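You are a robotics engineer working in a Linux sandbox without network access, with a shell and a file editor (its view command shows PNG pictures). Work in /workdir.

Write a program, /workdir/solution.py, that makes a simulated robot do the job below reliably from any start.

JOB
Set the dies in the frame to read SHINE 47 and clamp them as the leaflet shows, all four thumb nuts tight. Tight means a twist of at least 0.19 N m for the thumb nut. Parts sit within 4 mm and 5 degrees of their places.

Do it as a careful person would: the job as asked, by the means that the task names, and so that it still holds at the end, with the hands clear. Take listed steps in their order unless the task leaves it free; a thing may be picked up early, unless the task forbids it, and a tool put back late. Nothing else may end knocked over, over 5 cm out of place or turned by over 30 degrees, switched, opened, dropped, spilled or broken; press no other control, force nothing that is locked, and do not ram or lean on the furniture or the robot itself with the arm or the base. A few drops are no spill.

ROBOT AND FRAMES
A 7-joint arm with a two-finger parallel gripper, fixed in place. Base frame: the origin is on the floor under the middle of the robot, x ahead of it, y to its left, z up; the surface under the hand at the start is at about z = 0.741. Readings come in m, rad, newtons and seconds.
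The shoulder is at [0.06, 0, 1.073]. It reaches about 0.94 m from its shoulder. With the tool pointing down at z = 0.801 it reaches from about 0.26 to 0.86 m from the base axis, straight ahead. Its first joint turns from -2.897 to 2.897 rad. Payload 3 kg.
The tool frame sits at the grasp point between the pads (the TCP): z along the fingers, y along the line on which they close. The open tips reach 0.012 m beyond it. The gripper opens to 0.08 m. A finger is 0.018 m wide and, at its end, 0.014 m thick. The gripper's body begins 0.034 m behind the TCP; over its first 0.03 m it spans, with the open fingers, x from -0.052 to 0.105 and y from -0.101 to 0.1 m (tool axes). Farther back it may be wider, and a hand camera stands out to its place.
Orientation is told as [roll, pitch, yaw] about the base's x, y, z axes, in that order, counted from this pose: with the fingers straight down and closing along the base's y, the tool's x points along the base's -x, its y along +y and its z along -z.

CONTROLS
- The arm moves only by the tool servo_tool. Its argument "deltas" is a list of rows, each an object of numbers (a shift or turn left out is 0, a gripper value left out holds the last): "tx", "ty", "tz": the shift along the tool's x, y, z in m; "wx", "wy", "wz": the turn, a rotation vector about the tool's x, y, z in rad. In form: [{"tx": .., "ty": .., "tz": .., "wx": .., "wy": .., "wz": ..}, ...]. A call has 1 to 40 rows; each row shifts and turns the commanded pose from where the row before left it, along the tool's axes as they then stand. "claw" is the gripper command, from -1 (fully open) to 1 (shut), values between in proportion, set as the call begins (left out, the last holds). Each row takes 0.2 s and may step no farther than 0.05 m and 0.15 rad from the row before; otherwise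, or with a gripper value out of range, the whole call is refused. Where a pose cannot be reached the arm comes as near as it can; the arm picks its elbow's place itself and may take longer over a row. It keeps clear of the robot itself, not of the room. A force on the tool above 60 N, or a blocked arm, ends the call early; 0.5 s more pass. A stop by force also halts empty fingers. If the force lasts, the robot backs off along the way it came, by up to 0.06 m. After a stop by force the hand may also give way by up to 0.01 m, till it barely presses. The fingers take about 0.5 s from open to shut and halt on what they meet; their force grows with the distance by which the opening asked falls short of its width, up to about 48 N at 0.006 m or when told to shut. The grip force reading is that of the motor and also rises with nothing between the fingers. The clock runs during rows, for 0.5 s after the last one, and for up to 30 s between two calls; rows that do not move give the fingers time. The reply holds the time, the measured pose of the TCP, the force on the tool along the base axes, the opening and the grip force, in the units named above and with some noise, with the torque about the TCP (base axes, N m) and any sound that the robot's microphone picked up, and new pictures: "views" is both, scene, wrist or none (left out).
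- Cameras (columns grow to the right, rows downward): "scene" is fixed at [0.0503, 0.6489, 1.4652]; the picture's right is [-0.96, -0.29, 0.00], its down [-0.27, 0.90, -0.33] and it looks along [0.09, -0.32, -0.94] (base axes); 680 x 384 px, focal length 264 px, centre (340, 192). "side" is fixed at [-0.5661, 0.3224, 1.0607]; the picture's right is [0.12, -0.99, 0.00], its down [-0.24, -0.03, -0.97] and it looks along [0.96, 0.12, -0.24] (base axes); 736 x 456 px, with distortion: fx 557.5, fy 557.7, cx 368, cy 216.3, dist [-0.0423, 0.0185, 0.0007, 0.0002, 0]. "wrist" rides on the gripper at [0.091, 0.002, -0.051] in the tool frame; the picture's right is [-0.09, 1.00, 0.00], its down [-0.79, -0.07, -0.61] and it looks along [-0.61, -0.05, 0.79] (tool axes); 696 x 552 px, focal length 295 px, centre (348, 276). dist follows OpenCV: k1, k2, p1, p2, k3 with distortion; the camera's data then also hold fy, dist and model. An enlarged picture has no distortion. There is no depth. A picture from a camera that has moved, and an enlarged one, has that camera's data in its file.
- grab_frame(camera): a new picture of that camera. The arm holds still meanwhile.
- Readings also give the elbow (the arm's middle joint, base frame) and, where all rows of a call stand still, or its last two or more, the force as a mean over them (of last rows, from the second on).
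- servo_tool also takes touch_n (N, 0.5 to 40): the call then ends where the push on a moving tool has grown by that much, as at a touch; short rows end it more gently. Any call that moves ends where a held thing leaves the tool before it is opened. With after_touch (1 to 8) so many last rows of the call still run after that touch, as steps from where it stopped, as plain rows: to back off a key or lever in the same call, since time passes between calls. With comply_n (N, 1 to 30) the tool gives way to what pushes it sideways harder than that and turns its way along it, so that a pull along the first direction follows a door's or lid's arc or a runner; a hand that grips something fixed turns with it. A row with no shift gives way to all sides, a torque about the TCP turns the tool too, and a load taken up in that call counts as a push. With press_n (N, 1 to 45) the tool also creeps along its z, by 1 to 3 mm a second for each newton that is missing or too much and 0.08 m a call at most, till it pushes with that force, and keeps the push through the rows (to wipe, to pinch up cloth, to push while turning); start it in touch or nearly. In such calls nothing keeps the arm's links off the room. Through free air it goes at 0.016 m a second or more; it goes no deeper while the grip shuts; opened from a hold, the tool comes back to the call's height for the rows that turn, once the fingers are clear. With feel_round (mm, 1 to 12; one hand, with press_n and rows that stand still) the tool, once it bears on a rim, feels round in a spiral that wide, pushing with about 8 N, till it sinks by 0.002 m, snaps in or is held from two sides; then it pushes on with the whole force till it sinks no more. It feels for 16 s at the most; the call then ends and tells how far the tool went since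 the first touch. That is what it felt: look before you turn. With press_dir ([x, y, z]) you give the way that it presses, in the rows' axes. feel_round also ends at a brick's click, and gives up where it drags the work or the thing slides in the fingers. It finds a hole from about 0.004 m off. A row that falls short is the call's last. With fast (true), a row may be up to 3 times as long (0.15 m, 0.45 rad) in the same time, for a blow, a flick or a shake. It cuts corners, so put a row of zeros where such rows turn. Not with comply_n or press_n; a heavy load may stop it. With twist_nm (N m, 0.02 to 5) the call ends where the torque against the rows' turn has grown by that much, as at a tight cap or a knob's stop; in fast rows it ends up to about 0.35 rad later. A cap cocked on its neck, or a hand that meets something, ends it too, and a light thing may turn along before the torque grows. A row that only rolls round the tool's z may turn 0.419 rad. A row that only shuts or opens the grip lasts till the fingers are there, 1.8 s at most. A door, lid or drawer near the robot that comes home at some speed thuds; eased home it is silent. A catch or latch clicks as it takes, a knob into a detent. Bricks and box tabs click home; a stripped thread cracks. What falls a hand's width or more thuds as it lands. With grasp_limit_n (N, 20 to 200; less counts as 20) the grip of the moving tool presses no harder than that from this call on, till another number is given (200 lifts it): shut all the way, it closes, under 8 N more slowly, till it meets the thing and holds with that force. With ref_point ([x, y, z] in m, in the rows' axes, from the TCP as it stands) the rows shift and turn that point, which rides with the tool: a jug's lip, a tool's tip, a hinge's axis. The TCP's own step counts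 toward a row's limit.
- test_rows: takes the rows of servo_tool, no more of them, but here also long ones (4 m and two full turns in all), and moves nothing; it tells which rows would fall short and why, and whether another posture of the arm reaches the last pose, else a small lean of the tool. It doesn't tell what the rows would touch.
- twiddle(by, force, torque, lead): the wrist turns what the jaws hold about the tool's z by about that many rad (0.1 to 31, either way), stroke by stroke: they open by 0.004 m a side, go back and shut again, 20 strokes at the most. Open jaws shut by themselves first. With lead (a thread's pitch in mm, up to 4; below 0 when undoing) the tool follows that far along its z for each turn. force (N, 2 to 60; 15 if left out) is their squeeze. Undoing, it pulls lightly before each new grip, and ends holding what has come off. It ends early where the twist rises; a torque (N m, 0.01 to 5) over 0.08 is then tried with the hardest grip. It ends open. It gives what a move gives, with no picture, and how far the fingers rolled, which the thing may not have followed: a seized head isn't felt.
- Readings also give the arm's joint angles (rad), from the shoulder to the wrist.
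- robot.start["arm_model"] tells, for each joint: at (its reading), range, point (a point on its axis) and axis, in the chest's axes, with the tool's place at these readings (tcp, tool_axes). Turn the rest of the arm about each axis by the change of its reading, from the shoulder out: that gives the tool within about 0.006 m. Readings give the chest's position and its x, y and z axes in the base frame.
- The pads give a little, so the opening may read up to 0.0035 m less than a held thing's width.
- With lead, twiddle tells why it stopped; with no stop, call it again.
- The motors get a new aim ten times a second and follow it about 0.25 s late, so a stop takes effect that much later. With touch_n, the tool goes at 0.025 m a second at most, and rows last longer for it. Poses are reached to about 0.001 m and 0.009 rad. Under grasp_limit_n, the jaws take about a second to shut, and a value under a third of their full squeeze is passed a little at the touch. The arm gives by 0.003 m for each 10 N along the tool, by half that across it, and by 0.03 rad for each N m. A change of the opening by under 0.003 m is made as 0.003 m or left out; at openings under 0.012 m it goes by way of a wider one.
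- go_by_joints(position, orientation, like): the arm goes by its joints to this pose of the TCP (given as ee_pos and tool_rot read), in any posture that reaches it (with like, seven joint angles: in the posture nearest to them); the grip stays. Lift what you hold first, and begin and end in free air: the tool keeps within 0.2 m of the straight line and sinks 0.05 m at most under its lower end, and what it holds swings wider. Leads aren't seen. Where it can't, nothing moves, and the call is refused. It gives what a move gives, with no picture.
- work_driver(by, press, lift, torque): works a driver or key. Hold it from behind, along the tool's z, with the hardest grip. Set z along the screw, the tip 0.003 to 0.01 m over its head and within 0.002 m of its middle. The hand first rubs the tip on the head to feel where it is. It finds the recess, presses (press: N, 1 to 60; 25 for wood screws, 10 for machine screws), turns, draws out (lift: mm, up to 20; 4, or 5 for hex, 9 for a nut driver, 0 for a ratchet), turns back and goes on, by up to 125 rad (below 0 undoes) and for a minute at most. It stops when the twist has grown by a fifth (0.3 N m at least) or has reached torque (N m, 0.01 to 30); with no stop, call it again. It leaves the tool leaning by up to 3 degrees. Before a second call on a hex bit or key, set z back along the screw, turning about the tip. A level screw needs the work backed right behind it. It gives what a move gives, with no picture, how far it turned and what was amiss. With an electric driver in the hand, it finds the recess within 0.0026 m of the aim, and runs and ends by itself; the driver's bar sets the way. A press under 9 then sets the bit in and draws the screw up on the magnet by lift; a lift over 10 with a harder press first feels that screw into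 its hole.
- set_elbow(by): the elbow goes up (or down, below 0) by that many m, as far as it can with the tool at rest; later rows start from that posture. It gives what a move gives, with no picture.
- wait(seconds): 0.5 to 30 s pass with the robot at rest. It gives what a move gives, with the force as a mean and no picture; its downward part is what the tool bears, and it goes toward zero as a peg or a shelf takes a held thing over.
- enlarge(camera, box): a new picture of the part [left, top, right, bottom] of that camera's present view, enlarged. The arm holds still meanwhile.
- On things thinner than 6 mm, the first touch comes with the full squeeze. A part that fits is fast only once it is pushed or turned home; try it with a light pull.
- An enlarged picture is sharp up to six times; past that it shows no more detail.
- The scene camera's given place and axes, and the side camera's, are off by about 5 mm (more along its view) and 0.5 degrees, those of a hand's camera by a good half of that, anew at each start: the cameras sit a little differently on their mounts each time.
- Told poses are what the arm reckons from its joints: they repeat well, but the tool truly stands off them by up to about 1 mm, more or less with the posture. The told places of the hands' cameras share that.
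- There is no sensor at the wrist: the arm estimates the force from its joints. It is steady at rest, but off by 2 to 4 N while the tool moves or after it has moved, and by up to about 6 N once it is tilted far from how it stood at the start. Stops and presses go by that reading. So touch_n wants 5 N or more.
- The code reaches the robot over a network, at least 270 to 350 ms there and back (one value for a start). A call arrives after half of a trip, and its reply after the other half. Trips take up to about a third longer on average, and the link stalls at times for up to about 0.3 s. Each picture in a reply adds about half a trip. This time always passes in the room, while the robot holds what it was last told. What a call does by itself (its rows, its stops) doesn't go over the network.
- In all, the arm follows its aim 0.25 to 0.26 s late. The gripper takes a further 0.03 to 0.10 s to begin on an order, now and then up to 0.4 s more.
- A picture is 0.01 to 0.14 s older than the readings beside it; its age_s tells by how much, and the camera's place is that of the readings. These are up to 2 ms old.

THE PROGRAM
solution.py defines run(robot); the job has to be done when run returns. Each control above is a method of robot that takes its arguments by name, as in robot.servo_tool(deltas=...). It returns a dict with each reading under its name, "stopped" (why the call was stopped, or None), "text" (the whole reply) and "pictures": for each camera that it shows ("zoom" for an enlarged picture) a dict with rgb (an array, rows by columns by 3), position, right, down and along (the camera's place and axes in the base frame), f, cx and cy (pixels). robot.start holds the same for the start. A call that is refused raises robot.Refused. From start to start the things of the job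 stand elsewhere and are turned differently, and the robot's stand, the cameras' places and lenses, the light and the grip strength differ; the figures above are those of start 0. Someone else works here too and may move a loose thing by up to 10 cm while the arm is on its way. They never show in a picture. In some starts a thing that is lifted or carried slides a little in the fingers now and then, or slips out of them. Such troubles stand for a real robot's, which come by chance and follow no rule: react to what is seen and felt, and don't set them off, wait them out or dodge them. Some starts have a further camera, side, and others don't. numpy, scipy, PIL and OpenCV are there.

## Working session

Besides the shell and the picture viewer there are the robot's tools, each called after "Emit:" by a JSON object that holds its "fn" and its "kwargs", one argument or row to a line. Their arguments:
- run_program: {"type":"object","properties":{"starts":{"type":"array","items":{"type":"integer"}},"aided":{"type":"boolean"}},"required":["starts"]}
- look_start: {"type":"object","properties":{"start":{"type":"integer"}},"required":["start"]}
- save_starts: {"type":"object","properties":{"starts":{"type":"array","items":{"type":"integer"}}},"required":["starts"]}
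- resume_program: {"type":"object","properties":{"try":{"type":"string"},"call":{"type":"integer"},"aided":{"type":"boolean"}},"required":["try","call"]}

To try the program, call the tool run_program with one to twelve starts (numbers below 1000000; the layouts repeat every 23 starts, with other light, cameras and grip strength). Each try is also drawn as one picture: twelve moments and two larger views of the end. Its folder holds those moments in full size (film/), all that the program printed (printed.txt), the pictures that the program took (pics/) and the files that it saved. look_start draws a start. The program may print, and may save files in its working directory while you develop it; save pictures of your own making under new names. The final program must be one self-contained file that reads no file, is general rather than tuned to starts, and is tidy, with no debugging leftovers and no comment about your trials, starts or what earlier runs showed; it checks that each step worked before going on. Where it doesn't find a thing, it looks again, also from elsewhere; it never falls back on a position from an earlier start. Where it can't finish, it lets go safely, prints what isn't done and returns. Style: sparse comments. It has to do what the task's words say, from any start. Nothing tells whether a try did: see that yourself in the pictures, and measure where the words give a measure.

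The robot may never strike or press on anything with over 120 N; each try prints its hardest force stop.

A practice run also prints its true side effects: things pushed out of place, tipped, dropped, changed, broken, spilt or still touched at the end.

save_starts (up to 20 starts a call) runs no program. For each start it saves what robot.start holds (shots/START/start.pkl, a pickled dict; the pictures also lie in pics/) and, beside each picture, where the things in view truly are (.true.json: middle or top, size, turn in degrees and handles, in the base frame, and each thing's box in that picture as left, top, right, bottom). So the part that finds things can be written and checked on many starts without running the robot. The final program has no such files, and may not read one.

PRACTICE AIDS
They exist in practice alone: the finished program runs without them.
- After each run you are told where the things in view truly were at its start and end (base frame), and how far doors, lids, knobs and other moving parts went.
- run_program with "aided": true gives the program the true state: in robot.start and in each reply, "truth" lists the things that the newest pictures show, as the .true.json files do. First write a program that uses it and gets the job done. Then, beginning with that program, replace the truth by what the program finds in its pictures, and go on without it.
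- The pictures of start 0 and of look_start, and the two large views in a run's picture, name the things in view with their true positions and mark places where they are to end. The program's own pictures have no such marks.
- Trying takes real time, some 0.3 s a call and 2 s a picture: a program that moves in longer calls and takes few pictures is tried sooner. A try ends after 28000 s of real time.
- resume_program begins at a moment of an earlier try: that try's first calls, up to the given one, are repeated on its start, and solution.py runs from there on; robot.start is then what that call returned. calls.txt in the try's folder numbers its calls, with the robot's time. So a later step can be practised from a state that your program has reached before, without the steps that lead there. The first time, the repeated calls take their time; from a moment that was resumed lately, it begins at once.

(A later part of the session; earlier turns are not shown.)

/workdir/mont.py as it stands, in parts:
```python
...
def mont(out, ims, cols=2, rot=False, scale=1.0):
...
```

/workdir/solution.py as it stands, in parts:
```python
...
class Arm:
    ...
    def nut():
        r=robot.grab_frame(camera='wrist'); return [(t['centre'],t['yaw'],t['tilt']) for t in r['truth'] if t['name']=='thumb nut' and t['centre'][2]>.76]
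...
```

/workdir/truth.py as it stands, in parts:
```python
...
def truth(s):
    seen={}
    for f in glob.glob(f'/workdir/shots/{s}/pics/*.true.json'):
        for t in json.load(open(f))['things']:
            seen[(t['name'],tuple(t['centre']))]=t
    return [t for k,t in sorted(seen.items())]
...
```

```bash
cd /workdir && ls && cat solution.py && ls runs
```

```text
base.py
dev.py
dieposes.pkl
fd.py
frame0.npy
frame1.npy
frame10.npy
frame19.npy
geo1.py
geo2.py
geo3.py
geo4.py
geo5.py
mont.py
pics
runs
shots
solution.py
start0
truth.py
v
import numpy as np, cv2, pickle
from scipy.spatial.transform import Rotation as Rot
R0 = np.diag([-1.0, 1.0, -1.0])
def rot_of(rpy): return Rot.from_euler('xyz', rpy).as_matrix() @ R0
def rpy_of(R): return Rot.from_matrix(R @ R0.T).as_euler('xyz')
def down(yaw, pitch=0): return rot_of([0, np.radians(pitch), np.radians(yaw)])
class Arm:
    def __init__(s, robot):
        s.r = robot; s.last = robot.start
        s.cp, s.cR = s.p, s.R
        w = robot.start['pictures'].get('wrist') or robot.grab_frame(camera='wrist')['pictures']['wrist']
        s.mp = s.R.T @ (w['position'] - s.p)
        s.mR = s.R.T @ np.column_stack([w['right'], w['down'], w['along']])
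        s.f, s.cx, s.cy = w['f'], w['cx'], w['cy']
    @property
    def p(s): return np.array(s.last['ee_pos'])
    @property
    def R(s): return rot_of(s.last['tool_rot'])
    def move(s, p, R=None, step=0.045, **kw):
        R = s.cR if R is None else R
        p = np.array(p, float)
        p0, Ra = s.cp, s.cR
        def split(R, p):
            z = R[:, 2]; ax = np.cross([0, 0, -1], z); sn = np.linalg.norm(ax)
            t = ax * (np.arctan2(sn, -z[2]) / sn if sn > 1e-9 else 0)
            Y = Rot.from_rotvec(-t).as_matrix() @ R @ R0.T
            mid = np.arctan2(p[1], p[0] - 0.06) + 0.785
            return t, mid + (np.arctan2(Y[1, 0], Y[0, 0]) - mid + np.pi) % (2 * np.pi) - np.pi
        (t0, y0), (t1, y1) = split(Ra, p0), split(R, p)
        n = int(max(1, np.ceil(np.linalg.norm(p - p0) / step), np.ceil(np.hypot(y1 - y0, np.linalg.norm(t1 - t0)) / 0.13)))
        rows = []
        for i in range(1, n + 1):
            Ri = Rot.from_rotvec(t0 + (t1 - t0) * i / n).as_matrix() @ rot_of([0, 0, y0 + (y1 - y0) * i / n])
            rows.append(dict(zip(('tx','ty','tz','wx','wy','wz'), map(float, [*(Ra.T @ (p - p0) / n), *Rot.from_matrix(Ra.T @ Ri).as_rotvec()]))))
            Ra = Ri
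        while len(rows) > 38:
            s.r.servo_tool(deltas=rows[:30]); rows = rows[30:]
        n = len(rows)
        if n<38 and 'touch_n' not in kw: rows+=[{}]*2
        s.last = s.r.servo_tool(deltas=rows, **kw)
        s.cp, s.cR = p, R
        if s.last['stopped']: s.cp = s.p; print('STOP', s.last['stopped'])
        elif np.linalg.norm(s.p-p)>0.003 or np.abs(s.R-R).max()>0.03: print('SHORT',p,s.p,s.last['text'].split('\n')[-1][:200]); s.cp,s.cR=s.p,s.R
        return s.last
    def look(s, target, dist, yaw, pitch, up=0.25, **kw):
        R = down(yaw, pitch)
        ray = R @ s.mR @ np.array([0, -up, 1]); ray /= np.linalg.norm(ray)
        return s.move(np.array(target) - ray * dist - R @ s.mp, R, **kw)
    def zoom(s, target, rad, cam='wrist'):
        if cam == 'wrist':
            c = (s.R @ s.mR).T @ (np.array(target) - s.p - s.R @ s.mp); f, cx, cy = s.f, s.cx, s.cy; W,H=696,552
        else:
            w = s.r.start['pictures'][cam]; c = np.array([w['right'], w['down'], w['along']]) @ (np.array(target) - w['position']); f, cx, cy = w['f'], w['cx'], w['cy']; H,W=w['rgb'].shape[:2]
        u, v, h = cx + f * c[0] / c[2], cy + f * c[1] / c[2], min(max(f * rad / c[2], H/12), H/2)
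        w_ = h * W / H
        u = np.clip(u, w_, W - w_); v = np.clip(v, h, H - h)
        return s.r.enlarge(camera=cam, box=[int(u - w_), int(v - h), int(u + w_), int(v + h)])['pictures']['zoom']
    def show(s, tag):
        r=s.last; print(tag, r['clock'], r['ee_pos'], r['tool_rot'], r['wrist_force'], r['torque'], r['width'], r['finger_force'], r['stopped'])
def run(robot):
    def nut():
        r=robot.grab_frame(camera='wrist'); return [(t['centre'],t['yaw'],t['tilt']) for t in r['truth'] if t['name']=='thumb nut' and t['centre'][2]>.76]
    print(nut())
    for tq in (0.07,0.12,0.2,0.27,0.27,0.35,0.45,0.55,0.7,0.85,1.0,1.3):
        r=robot.twiddle(by=8 if tq<.1 else 2,force=15,torque=tq,lead=1.2); print(tq,r['stopped'],r['fingers rolled'],r['strokes'],r['ee_pos'],[l for l in r['text'].split('\n') if 'sound' in l or 'crack' in l or 'hear' in l],nut())
002_start0
005_start0
006_start0
007_start0
008_start1
008_start10
008_start15
008_start19
008_start2
008_start21
008_start22
008_start3
008_start4
008_start9
009_start0
009_start1
009_start10
009_start19
010_start0
```

```bash
cd /workdir && cat base.py && cat dev.py && cat fd.py && cat geo2.py && cat truth.py mont.py
```

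```text
import numpy as np, cv2, pickle
from scipy.spatial.transform import Rotation as Rot
R0 = np.diag([-1.0, 1.0, -1.0])
def rot_of(rpy): return Rot.from_euler('xyz', rpy).as_matrix() @ R0
def rpy_of(R): return Rot.from_matrix(R @ R0.T).as_euler('xyz')
def down(yaw, pitch=0): return rot_of([0, np.radians(pitch), np.radians(yaw)])
class Arm:
    def __init__(s, robot):
        s.r = robot; s.last = robot.start
        s.cp, s.cR = s.p, s.R
        w = robot.start['pictures'].get('wrist') or robot.grab_frame(camera='wrist')['pictures']['wrist']
        s.mp = s.R.T @ (w['position'] - s.p)
        s.mR = s.R.T @ np.column_stack([w['right'], w['down'], w['along']])
        s.f, s.cx, s.cy = w['f'], w['cx'], w['cy']
    @property
    def p(s): return np.array(s.last['ee_pos'])
    @property
    def R(s): return rot_of(s.last['tool_rot'])
    def move(s, p, R=None, step=0.045, **kw):
        R = s.cR if R is None else R
        p = np.array(p, float)
        p0, Ra = s.cp, s.cR
        def split(R, p):
            z = R[:, 2]; ax = np.cross([0, 0, -1], z); sn = np.linalg.norm(ax)
            t = ax * (np.arctan2(sn, -z[2]) / sn if sn > 1e-9 else 0)
            Y = Rot.from_rotvec(-t).as_matrix() @ R @ R0.T
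            mid = np.arctan2(p[1], p[0] - 0.06) + 0.785
            return t, mid + (np.arctan2(Y[1, 0], Y[0, 0]) - mid + np.pi) % (2 * np.pi) - np.pi
        (t0, y0), (t1, y1) = split(Ra, p0), split(R, p)
        n = int(max(1, np.ceil(np.linalg.norm(p - p0) / step), np.ceil(np.hypot(y1 - y0, np.linalg.norm(t1 - t0)) / 0.13)))
        rows = []
        for i in range(1, n + 1):
            Ri = Rot.from_rotvec(t0 + (t1 - t0) * i / n).as_matrix() @ rot_of([0, 0, y0 + (y1 - y0) * i / n])
            rows.append(dict(zip(('tx','ty','tz','wx','wy','wz'), map(float, [*(Ra.T @ (p - p0) / n), *Rot.from_matrix(Ra.T @ Ri).as_rotvec()]))))
            Ra = Ri
        while len(rows) > 38:
            s.r.servo_tool(deltas=rows[:30]); rows = rows[30:]
        n = len(rows)
        if n<38 and 'touch_n' not in kw: rows+=[{}]*2
        s.last = s.r.servo_tool(deltas=rows, **kw)
        s.cp, s.cR = p, R
        if s.last['stopped']: s.cp = s.p; print('STOP', s.last['stopped'])
        elif np.linalg.norm(s.p-p)>0.003 or np.abs(s.R-R).max()>0.03: print('SHORT',p,s.p,s.last['text'].split('\n')[-1][:200]); s.cp,s.cR=s.p,s.R
        return s.last
    def look(s, target, dist, yaw, pitch, up=0.25, **kw):
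        R = down(yaw, pitch)
        ray = R @ s.mR @ np.array([0, -up, 1]); ray /= np.linalg.norm(ray)
        return s.move(np.array(target) - ray * dist - R @ s.mp, R, **kw)
    def zoom(s, target, rad, cam='wrist'):
        if cam == 'wrist':
            c = (s.R @ s.mR).T @ (np.array(target) - s.p - s.R @ s.mp); f, cx, cy = s.f, s.cx, s.cy; W,H=696,552
        else:
            w = s.r.start['pictures'][cam]; c = np.array([w['right'], w['down'], w['along']]) @ (np.array(target) - w['position']); f, cx, cy = w['f'], w['cx'], w['cy']; H,W=w['rgb'].shape[:2]
        u, v, h = cx + f * c[0] / c[2], cy + f * c[1] / c[2], min(max(f * rad / c[2], H/12), H/2)
        w_ = h * W / H
        u = np.clip(u, w_, W - w_); v = np.clip(v, h, H - h)
        return s.r.enlarge(camera=cam, box=[int(u - w_), int(v - h), int(u + w_), int(v + h)])['pictures']['zoom']
    def show(s, tag):
        r=s.last; print(tag, r['clock'], r['ee_pos'], r['tool_rot'], r['wrist_force'], r['torque'], r['width'], r['finger_force'], r['stopped'])
import numpy as np, cv2, pickle
from scipy.spatial.transform import Rotation as Rot
from scipy.optimize import least_squares
from scipy import ndimage as ndi
from mont import mont
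def rv(v): return Rot.from_rotvec(v).as_matrix()
class V:
    def __init__(s,p):
        s.rgb=p['rgb']; s.g=s.rgb.astype('f4').mean(2)
        s.R0=Rot.from_matrix(np.column_stack([p['right'],p['down'],p['along']])).as_matrix(); s.p0=np.array(p['position']); s.f=p['f']; s.c=np.array([p['cx'],p['cy']])-0.5
    def pose(s,cal): return s.p0+s.R0@cal[:3], s.R0@rv(cal[3:6])
    def proj(s,P,cal):
        p,R=s.pose(cal); q=(P-p)@R
        return s.c+s.f*(1+(cal[6] if len(cal)>6 else 0))*q[...,:2]/q[...,2:]
    def samp(s,uv,img=None):
        return cv2.remap(s.g if img is None else img,uv[...,0].astype('f4'),uv[...,1].astype('f4'),cv2.INTER_CUBIC)
    def ortho(s,c,yaw,hw,hh,res,cal):
        X,Y=np.meshgrid(np.arange(-hw,hw+res/2,res),np.arange(hh,-hh-res/2,-res))
        P=np.stack([X,Y,0*X],-1)@rv([0,0,yaw]).T+c
        return s.samp(s.proj(P,cal),s.rgb)[...,::-1].copy()
def grid(im,hw,hh,res,st=0.01):
    for x in np.arange(-round(hw/st),round(hw/st)+1):
        for y in np.arange(-round(hh/st),round(hh/st)+1):
            cv2.circle(im,(int(round((x*st+hw)/res)),int(round((hh-y*st)/res))),2 if x%5==0 and y%5==0 else 1,(0,0,255) if x%5==0 or y%5==0 else (0,255,0),-1)
    return im
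def edges(v,P,T,N,cal,reach,sign):
    u=v.proj(P,cal); t=v.proj(P+1e-4*T,cal)-u; t/=np.linalg.norm(t,axis=1)[:,None]
    n=np.stack([t[:,1],-t[:,0]],1); n*=np.sign(((v.proj(P+1e-4*N,cal)-u)*n).sum(1))[:,None]
    d=np.arange(-reach-2,reach+2.01,0.5)
    pr=sum(v.samp(u[:,None]+d[None,:,None]*n[:,None]+k*t[:,None]) for k in(-2,-1,0,1,2))/5
    g=ndi.gaussian_filter1d(pr,1.5,axis=1,order=1)*2
    g=np.where(sign[:,None]==0,abs(g),g*sign[:,None])
    k=g[:,4:-4].argmax(1)+4; i=np.arange(len(k)); a,b,c=g[i,k-1],g[i,k],g[i,k+1]
    off=d[k]+0.5*np.clip(0.5*(a-c)/np.minimum(a-2*b+c,-1e-6),-1,1)
    H,W=v.g.shape
    ok=(b>2.5)&(b>=a)&(b>=c)&(u>reach+3).all(1)&(u<np.array([W,H])-reach-3).all(1)
    return u+off[:,None]*n,n,ok
def frame_candidates(pic, z=0.758):
    R=np.column_stack([pic['right'],pic['down'],pic['along']]); res=0.003
    xs=np.arange(-0.4,1.0,res); ys=np.arange(-0.9,0.95,res)
    X,Y=np.meshgrid(xs,ys); q=(np.stack([X,Y,0*X+z],-1)-pic['position'])@R; d=np.maximum(q[...,2],1e-3)
    im=cv2.remap(pic['rgb'][...,1],(pic['f']*q[...,0]/d+pic['cx']-.5).astype('f4'),(pic['f']*q[...,1]/d+pic['cy']-.5).astype('f4'),cv2.INTER_LINEAR)
    disc=lambda n:cv2.getStructuringElement(cv2.MORPH_ELLIPSE,(n,n))
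    im=cv2.morphologyEx(cv2.morphologyEx(im,cv2.MORPH_CLOSE,disc(7)),cv2.MORPH_OPEN,disc(29))
    out=[]
    for th in np.geomspace(30,220,22):
        for c in cv2.findContours((im>th).astype('u1'),cv2.RETR_LIST,cv2.CHAIN_APPROX_SIMPLE)[0]:
            (u,v),(a,b),ang=cv2.minAreaRect(c)
            if a<b: a,b,ang=b,a,ang+90
            if 0.28<a*res<0.45 and 0.09<b*res<0.16:
                out.append((cv2.contourArea(c)/a/b-abs(np.log(a/b/3.15)),xs[0]+u*res,ys[0]+v*res,np.radians((ang+135)%180-135),a*res,b*res))
    return sorted(out,reverse=True)
from dev import *
from base import rot_of
import sys
np.set_printoptions(suppress=True,precision=2,linewidth=200)
def seg(a,b,N,n):
    t=np.linspace(0,1,n)[:,None]; a,b=np.array(a),np.array(b)
    return a+(b-a)*t, np.tile((b-a)/np.linalg.norm(b-a),(n,1)), np.tile(N,(n,1))
def model(x):
    W,Lb,hb,Li=x[4:8]; S=[]
    for s in(-1,1):
        S.append(seg([-.14,s*W,0],[.14,s*W,0],[0,s,0],50))
        S.append(seg([s*Lb,-.04,hb],[s*Lb,.04,hb],[s,0,0],20))
        S.append(seg([s*Li,-.036,x[18]],[s*Li,.036,x[18]],[-s,0,0],20))
    P,T,N=[np.vstack(a) for a in zip(*S)]; R=rv([x[8],x[9],0])@rv([0,0,x[3]])
    return P@R.T+x[:3],T@R.T,N@R.T
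G=np.tile(np.repeat([0,1,2],[50,20,20]),2)
def clear(v,P,rd):
    R=rot_of(rd['tool_rot']); c=R.T@(v.p0-rd['ee_pos']); q=(P-rd['ee_pos'])@R-c
    t=-c[0]/np.minimum(q[:,0],-1e-6); h=c+q*t[:,None]
    return (h[:,2]>0.022)|((abs(h[:,1])<0.033)&(h[:,2]>-0.025))
def fit(s,FIX,FF,show=False):
    D=pickle.load(open(f'runs/009_start{s}/cal.pkl','rb'))
    K=[k for k in D if k[0]=='C']; Vs=[V(D[k]) for k in K]; X,Y,yaw,L,W=D['init']
    sc={0:.326,1:.295,10:.339,19:.319}[s]/.326; z={0:.741,1:.744,10:.736,19:.750}[s]
    x=np.array([X,Y,z+.017*sc,yaw,.057*sc,.184*sc,-.0085*sc,.134*sc,0,0, 0,0,0,0,0,0,0, 0,-.002])
    for reach in (.012,.008,.005,.003,.002,.0015,.001,.0007,.0007,.0007):
        P,T,N=model(x); obs=[]
        for k,v in zip(K,Vs):
            u,n,ok=edges(v,P,T,N,x[10:17],max(2,round(reach*v.f/(v.p0[2]-.72))),-np.ones(len(P)))
            d=v.p0-P; ok&=clear(v,P,D[k]['read'])&((P-v.p0)@v.R0[:,2]>0.02)
            face=(d*N).sum(1)/d[:,2]
            ok&=np.where(G==1,face>-1.5,np.where(G==2,face>-0.3,True))
            obs.append((np.nan_to_num(u),np.nan_to_num(n),ok))
        def res(x,split=False):
            P,_,_=model(x)
            r=[(((v.proj(P,x[10:17])-u)*n).sum(1)+x[17]*1000)[ok] for v,(u,n,ok) in zip(Vs,obs)]
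            return r if split else np.concatenate(r+[x[10:13]/.003,x[13:16]/.005]+[x[8:10]/1e-4*(FIX or reach>.002),x[16:17]/1e-4*(FF or reach>.002)]*50)
        x=least_squares(res,x,loss='soft_l1' if reach>.002 else 'cauchy',f_scale=max(.4,reach*300),x_scale=1e-3,max_nfev=30).x
    print(s,'pose',x[:4]*1e3,'geo',x[4:8]*1e3,'tilt',x[8:10]*1e3,'cal',x[10:]*1e3, round(np.median(abs(res(x))),3), 'norm',x[4:8]/x[5]*184)
    if show:
        for k,r,o in zip(K,res(x,True),obs):
            g=(G+3*(np.arange(180)>=90))[o[2]]
            print(k[1],[round(float(np.median(r[g==i])),2) if (g==i).sum()>4 else None for i in range(6)])
    return x,K,Vs
if __name__=='__main__':
  for s in (0,1,10,19):
    for FIX,FF in((0,0),(0,1)): x,_,_=fit(s,FIX,FF,s==0 and FF==1)
    np.save(f'frame{s}.npy',x)
import json,glob,pickle,numpy as np
def truth(s):
    seen={}
    for f in glob.glob(f'/workdir/shots/{s}/pics/*.true.json'):
        for t in json.load(open(f))['things']:
            seen[(t['name'],tuple(t['centre']))]=t
    return [t for k,t in sorted(seen.items())]
def start(s): return pickle.load(open(f'/workdir/shots/{s}/start.pkl','rb'))
import sys,cv2,numpy as np
def mont(out, ims, cols=2, rot=False, scale=1.0):
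    ims=[cv2.imread(i) if isinstance(i,str) else i for i in ims]
    if rot: ims=[i[::-1,::-1] for i in ims]
    ims=[cv2.cvtColor(i,cv2.COLOR_GRAY2BGR) if i.ndim==2 else i for i in ims]
    h=max(i.shape[0] for i in ims); w=max(i.shape[1] for i in ims)
    rows=-(-len(ims)//cols)
    M=np.zeros((rows*h,cols*w,3),np.uint8)
    for k,i in enumerate(ims):
        M[k//cols*h:k//cols*h+i.shape[0],k%cols*w:k%cols*w+i.shape[1]]=i
    if scale!=1: M=cv2.resize(M,None,fx=scale,fy=scale,interpolation=cv2.INTER_AREA if scale<1 else cv2.INTER_CUBIC)
    cv2.imwrite(out,M)
if __name__=='__main__':
    a=sys.argv[1:]
    mont(a[0],a[4:],int(a[1]),a[2]=='r',float(a[3]))
```

Emit:
{"fn": "resume_program", "kwargs": {
  "try": "010_start0",
  "call": 78,
  "aided": true
}}

```text
start 0: the program ran to its end; ended at 485 s after 25 calls; force stops 0; side effects: the hand isn't clear of pd bar0; picture: runs/011_start0/film.png
truly, at the start (base frame, m): letter s die middle [0.298, 0.571, 0.752], turned 121.0 degrees; letter h die middle [0.02, 0.517, 0.752], turned -97.0 degrees; letter i die middle [0.102, 0.339, 0.752], turned 6.0 degrees; letter n die middle [0.132, 0.615, 0.752], turned 11.0 degrees; letter e die middle [0.582, 0.492, 0.752], turned -107.0 degrees; die spacer middle [-0.022, 0.32, 0.752], turned -97.0 degrees; figure four die middle [0.642, 0.34, 0.752], turned 158.0 degrees; figure seven die middle [0.743, 0.523, 0.752], turned 120.0 degrees; clamp bar middle [0.391, 0.29, 0.746], turned -4.0 degrees; clamp bar middle [0.376, 0.363, 0.746], turned 5.0 degrees; thumb nut middle [0.183, 0.614, 0.75], turned -94.0 degrees; thumb nut middle [0.555, 0.412, 0.75], turned -176.0 degrees; thumb nut middle [0.143, 0.476, 0.75], turned -132.0 degrees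; thumb nut middle [0.513, 0.552, 0.75], turned -2.0 degrees; letter f die middle [-0.089, 0.399, 0.752], turned -41.0 degrees; leaflet middle [0.311, 0.769, 0.876], turned -7.0 degrees
truly, at the end (base frame, m): letter s die middle [0.306, 0.573, 0.752], turned 120.0 degrees; letter h die middle [0.266, 0.472, 0.76], turned 176.0 degrees; letter i die middle [0.102, 0.339, 0.752], turned 6.0 degrees; letter n die middle [0.132, 0.615, 0.752], turned 11.0 degrees; letter e die middle [0.582, 0.492, 0.752], turned -107.0 degrees; die spacer middle [-0.022, 0.32, 0.752], turned -97.0 degrees; figure four die middle [0.642, 0.34, 0.752], turned 158.0 degrees; figure seven die middle [0.743, 0.523, 0.752], turned 120.0 degrees; clamp bar middle [0.344, 0.423, 0.763], turned -4.0 degrees; clamp bar middle [0.376, 0.363, 0.746], turned 5.0 degrees; thumb nut middle [0.183, 0.614, 0.75], turned -94.0 degrees; thumb nut middle [0.555, 0.412, 0.75], turned -176.0 degrees; thumb nut middle [0.195, 0.433, 0.777], turned -97.0 degrees; thumb nut middle [0.513, 0.552, 0.75], turned -2.0 degrees; letter f die middle [-0.089, 0.399, 0.752], turned -41.0 degrees; leaflet middle [0.311, 0.769, 0.876], turned -7.0 degrees
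[([0.195, 0.433, 0.777], 82.0, 0)]
0.07 the twist at the wrist rose to the torque asked for 2.601 3 [0.1946, 0.4335, 0.7932] [] [([0.195, 0.433, 0.777], -83.0, 0)]
0.12 the twist at the wrist rose to the torque asked for 0.035 2 [0.1941, 0.4335, 0.7933] [] [([0.195, 0.433, 0.777], -83.0, 0)]
0.2 the twist at the wrist rose to the torque asked for 0.192 2 [0.1941, 0.4337, 0.7933] [] [([0.195, 0.433, 0.777], -90.0, 0)]
0.27 the twist at the wrist rose to the torque asked for 0.017 2 [0.194, 0.4338, 0.7933] [] [([0.195, 0.433, 0.777], -92.0, 0)]
0.27 the twist at the wrist rose to the torque asked for 0.017 2 [0.1946, 0.4336, 0.7934] [] [([0.195, 0.433, 0.777], -93.0, 0)]
0.35 None 2.007 5 [0.1943, 0.4338, 0.7933] [] [([0.195, 0.433, 0.777], -93.0, 0)]
0.45 None 2.007 3 [0.1947, 0.4334, 0.7932] [] [([0.195, 0.433, 0.777], -94.0, 0)]
0.55 None 2.007 3 [0.1943, 0.4337, 0.7936] [] [([0.195, 0.433, 0.777], -95.0, 0)]
0.7 None 2.007 3 [0.1947, 0.4336, 0.794] [] [([0.195, 0.433, 0.777], -96.0, 0)]
0.85 None 2.007 3 [0.1941, 0.4336, 0.7946] [] [([0.195, 0.433, 0.777], -97.0, 0)]
1.0 None 2.007 2 [0.1945, 0.4336, 0.7949] [] [([0.195, 0.433, 0.777], -97.0, 0)]
1.3 None 2.007 2 [0.1947, 0.4335, 0.7955] [] [([0.195, 0.433, 0.777], -97.0, 0)]
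```

View /workdir/start0/pics/000_scene.png

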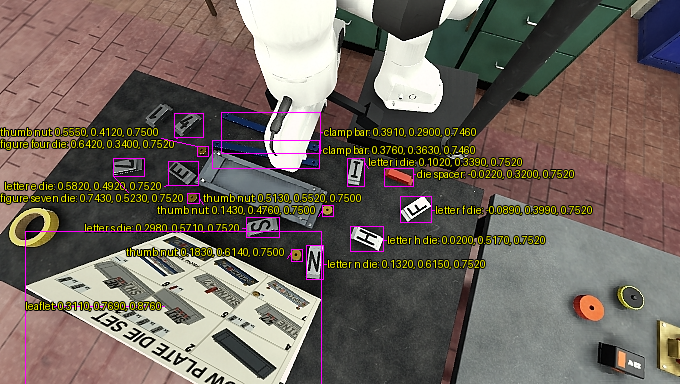

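```bash
cd /workdir
cat runs/009_start0/solution.py | tail -45; python3 - <<'E'
from truth import *
import pickle
for s in range(23):
    T=truth(s)
    names=set(t['name'] for t in T)
    need=[t for t in T if any(k in t['name'] for k in('die','nut','bar')) and ' f ' not in t['name'] and 'one' not in t['name']]
    o=[]
    for t in T:
        if not any(k in t['name'] for k in('die','nut','bar','leaf')):
            d=min((np.hypot(*(np.array(t['centre'])-u['centre'])[:2]),u['name']) for u in need)
            o.append((t['name'],np.round(t['centre'],2).tolist(),round(d[0],2)))
    print(s,len(need),o)
E
```

```text
    def look(s, target, dist, yaw, pitch, up=0.25, **kw):
        R = down(yaw, pitch)
        ray = R @ s.mR @ np.array([0, -up, 1]); ray /= np.linalg.norm(ray)
        return s.move(np.array(target) - ray * dist - R @ s.mp, R, **kw)
    def zoom(s, target, rad, cam='wrist'):
        if cam == 'wrist':
            c = (s.R @ s.mR).T @ (np.array(target) - s.p - s.R @ s.mp); f, cx, cy = s.f, s.cx, s.cy; W,H=696,552
        else:
            w = s.r.start['pictures'][cam]; c = np.array([w['right'], w['down'], w['along']]) @ (np.array(target) - w['position']); f, cx, cy = w['f'], w['cx'], w['cy']; H,W=w['rgb'].shape[:2]
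        u, v, h = cx + f * c[0] / c[2], cy + f * c[1] / c[2], min(max(f * rad / c[2], H/12), H/2)
        w_ = h * W / H
        u = np.clip(u, w_, W - w_); v = np.clip(v, h, H - h)
        return s.r.enlarge(camera=cam, box=[int(u - w_), int(v - h), int(u + w_), int(v + h)])['pictures']['zoom']
    def show(s, tag):
        r=s.last; print(tag, r['clock'], r['ee_pos'], r['tool_rot'], r['wrist_force'], r['torque'], r['width'], r['finger_force'], r['stopped'])
def frame_candidates(pic, z=0.758):
    R=np.column_stack([pic['right'],pic['down'],pic['along']]); res=0.003
    xs=np.arange(-0.4,1.0,res); ys=np.arange(-0.9,0.95,res)
    X,Y=np.meshgrid(xs,ys); q=(np.stack([X,Y,0*X+z],-1)-pic['position'])@R; d=np.maximum(q[...,2],1e-3)
    im=cv2.remap(pic['rgb'][...,1],(pic['f']*q[...,0]/d+pic['cx']-.5).astype('f4'),(pic['f']*q[...,1]/d+pic['cy']-.5).astype('f4'),cv2.INTER_LINEAR)
    disc=lambda n:cv2.getStructuringElement(cv2.MORPH_ELLIPSE,(n,n))
    im=cv2.morphologyEx(cv2.morphologyEx(im,cv2.MORPH_CLOSE,disc(7)),cv2.MORPH_OPEN,disc(29))
    out=[]
    for th in np.geomspace(30,220,22):
        for c in cv2.findContours((im>th).astype('u1'),cv2.RETR_LIST,cv2.CHAIN_APPROX_SIMPLE)[0]:
            (u,v),(a,b),ang=cv2.minAreaRect(c)
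            if a<b: a,b,ang=b,a,ang+90
            if 0.28<a*res<0.45 and 0.09<b*res<0.16:
                out.append((cv2.contourArea(c)/a/b-abs(np.log(a/b/3.15)),xs[0]+u*res,ys[0]+v*res,np.radians((ang+135)%180-135),a*res,b*res))
    return sorted(out,reverse=True)
def run(robot):
    a = Arm(robot); out = {}; cands=[]
    for az in (30, 55):
        e = np.array([np.cos(np.radians(az)), np.sin(np.radians(az)), 0])
        R = down(az, 15)
        r = a.move(np.array([0.06, 0, 1.19]) + 0.44 * e - R @ a.mp, R, views='wrist')
        out['S',az] = r['pictures']['wrist']; cands+=frame_candidates(out['S',az])
    _,x,y,yaw,L,W=max(cands); out['init']=(x,y,yaw,L,W)
    C=np.array([x,y,0.758]); ex=np.array([np.cos(yaw),np.sin(yaw),0]); ey=np.array([-ex[1],ex[0],0]); Y=np.degrees(yaw)
    for k in [(-.2,0,.2,0,0),(-.14,0,.05,0,0),(0,0,.05,0,0),(.1,0,.05,0,0),(.1,0,.12,0,25),
              (.13,-.02,.07,45,0),(.13,0,.05,90,0),(0,0,.2,90,0),(0,-.1,.12,90,-20),(0,.03,.14,90,20),(-.13,0,.05,90,0),(-.13,-.02,.07,135,0),
              (-.1,0,.12,180,25),(-.1,0,.05,180,0),(0,0,.05,180,0),(.14,0,.05,180,0),(.2,0,.2,180,0)]:
        r=a.move(C+k[0]*ex+k[1]*ey+[0,0,k[2]],down(Y+k[3],k[4]),views='wrist')
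        out['C',k]=r['pictures']['wrist']; out['C',k]['read']={q:r[q] for q in('ee_pos','tool_rot','joint angles')}; out['C',k]['cmd']=(a.cp,a.cR)
    pickle.dump(out, open('cal.pkl', 'wb'))
0 14 []
1 14 []
2 14 []
3 14 []
4 14 []
5 14 []
6 14 []
7 14 []
8 14 []
9 14 []
10 14 []
11 14 []
12 14 []
13 14 []
14 14 []
15 14 [('aerosol can', [0.48, 0.72, 0.84], np.float64(0.29))]
16 14 []
17 14 []
18 14 []
19 14 []
20 14 []
21 14 []
22 14 []
```

```bash
cd /workdir && python3 - <<'E'
from dev import *
ims=[]
for s in (2,15):
    D=pickle.load(open(f'runs/008_start{s}/survey.pkl','rb'))
    ims+=[D[(az,'w')]['rgb'][...,::-1] for az in (5,55,105)]
mont('v/a.png',ims,3,True,0.8)
E
```

```text
(no output)
```

View /workdir/v/a.png

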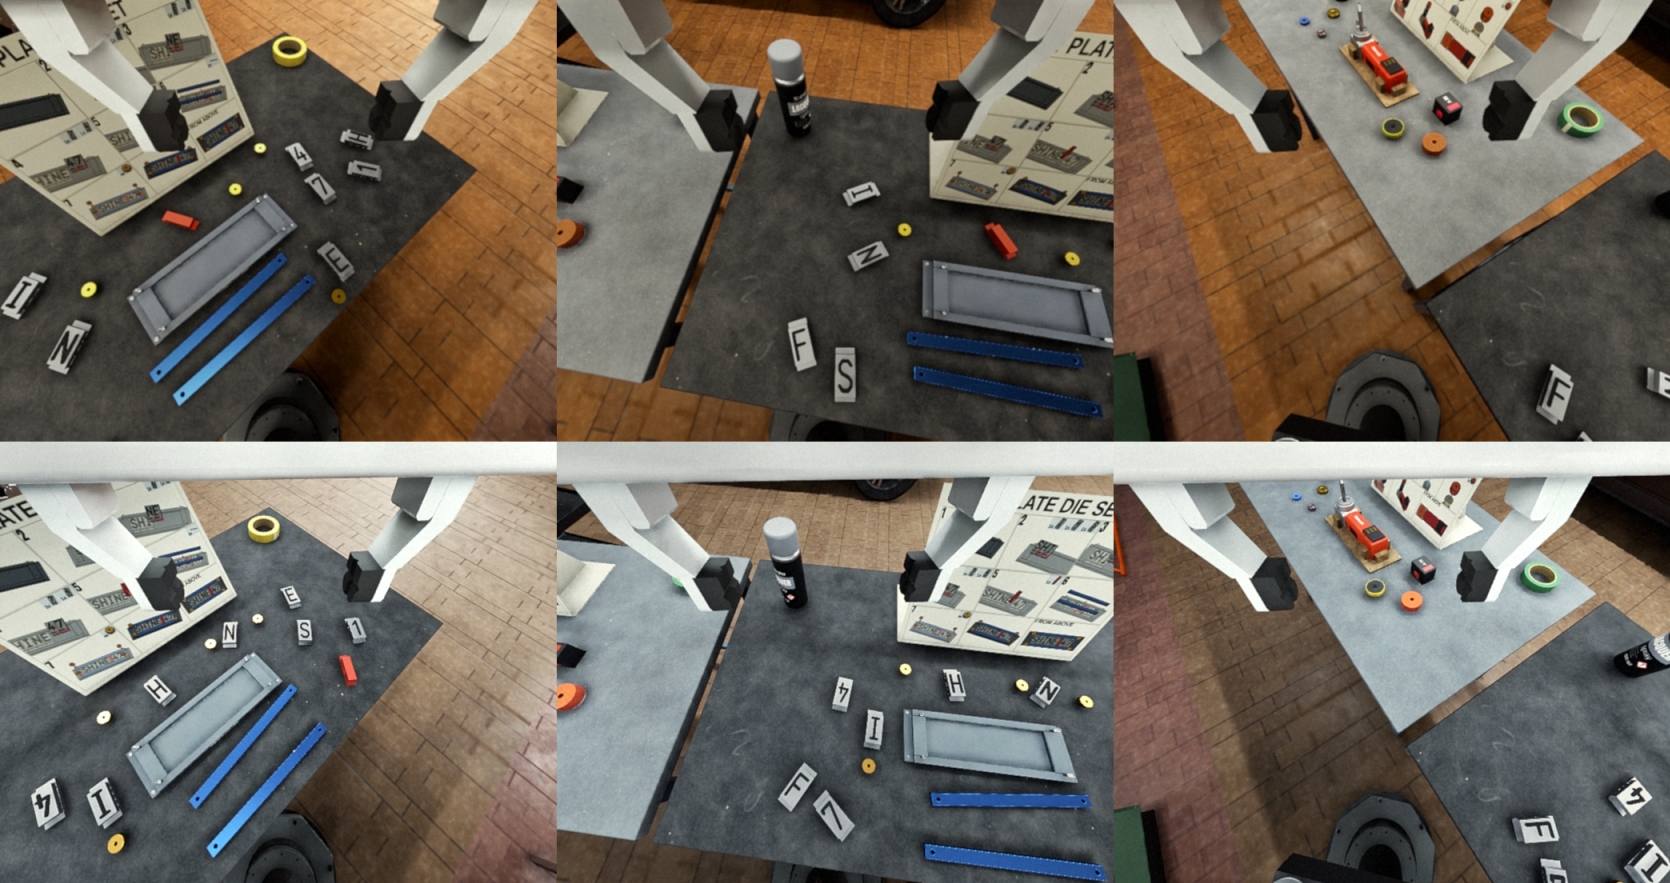

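```bash
cd /workdir && python3 - <<'E'
from dev import *
D=pickle.load(open('runs/010_start0/exp.pkl','rb'))
ims=[D[k]['rgb'][...,::-1] for k in (('H','W'),('H2','W'),('bar','W'),('nut','W'),('nut2','W'),('tw3','W'))]
mont('v/a.png',ims,3,True,0.8)
E
```

```text
(no output)
```

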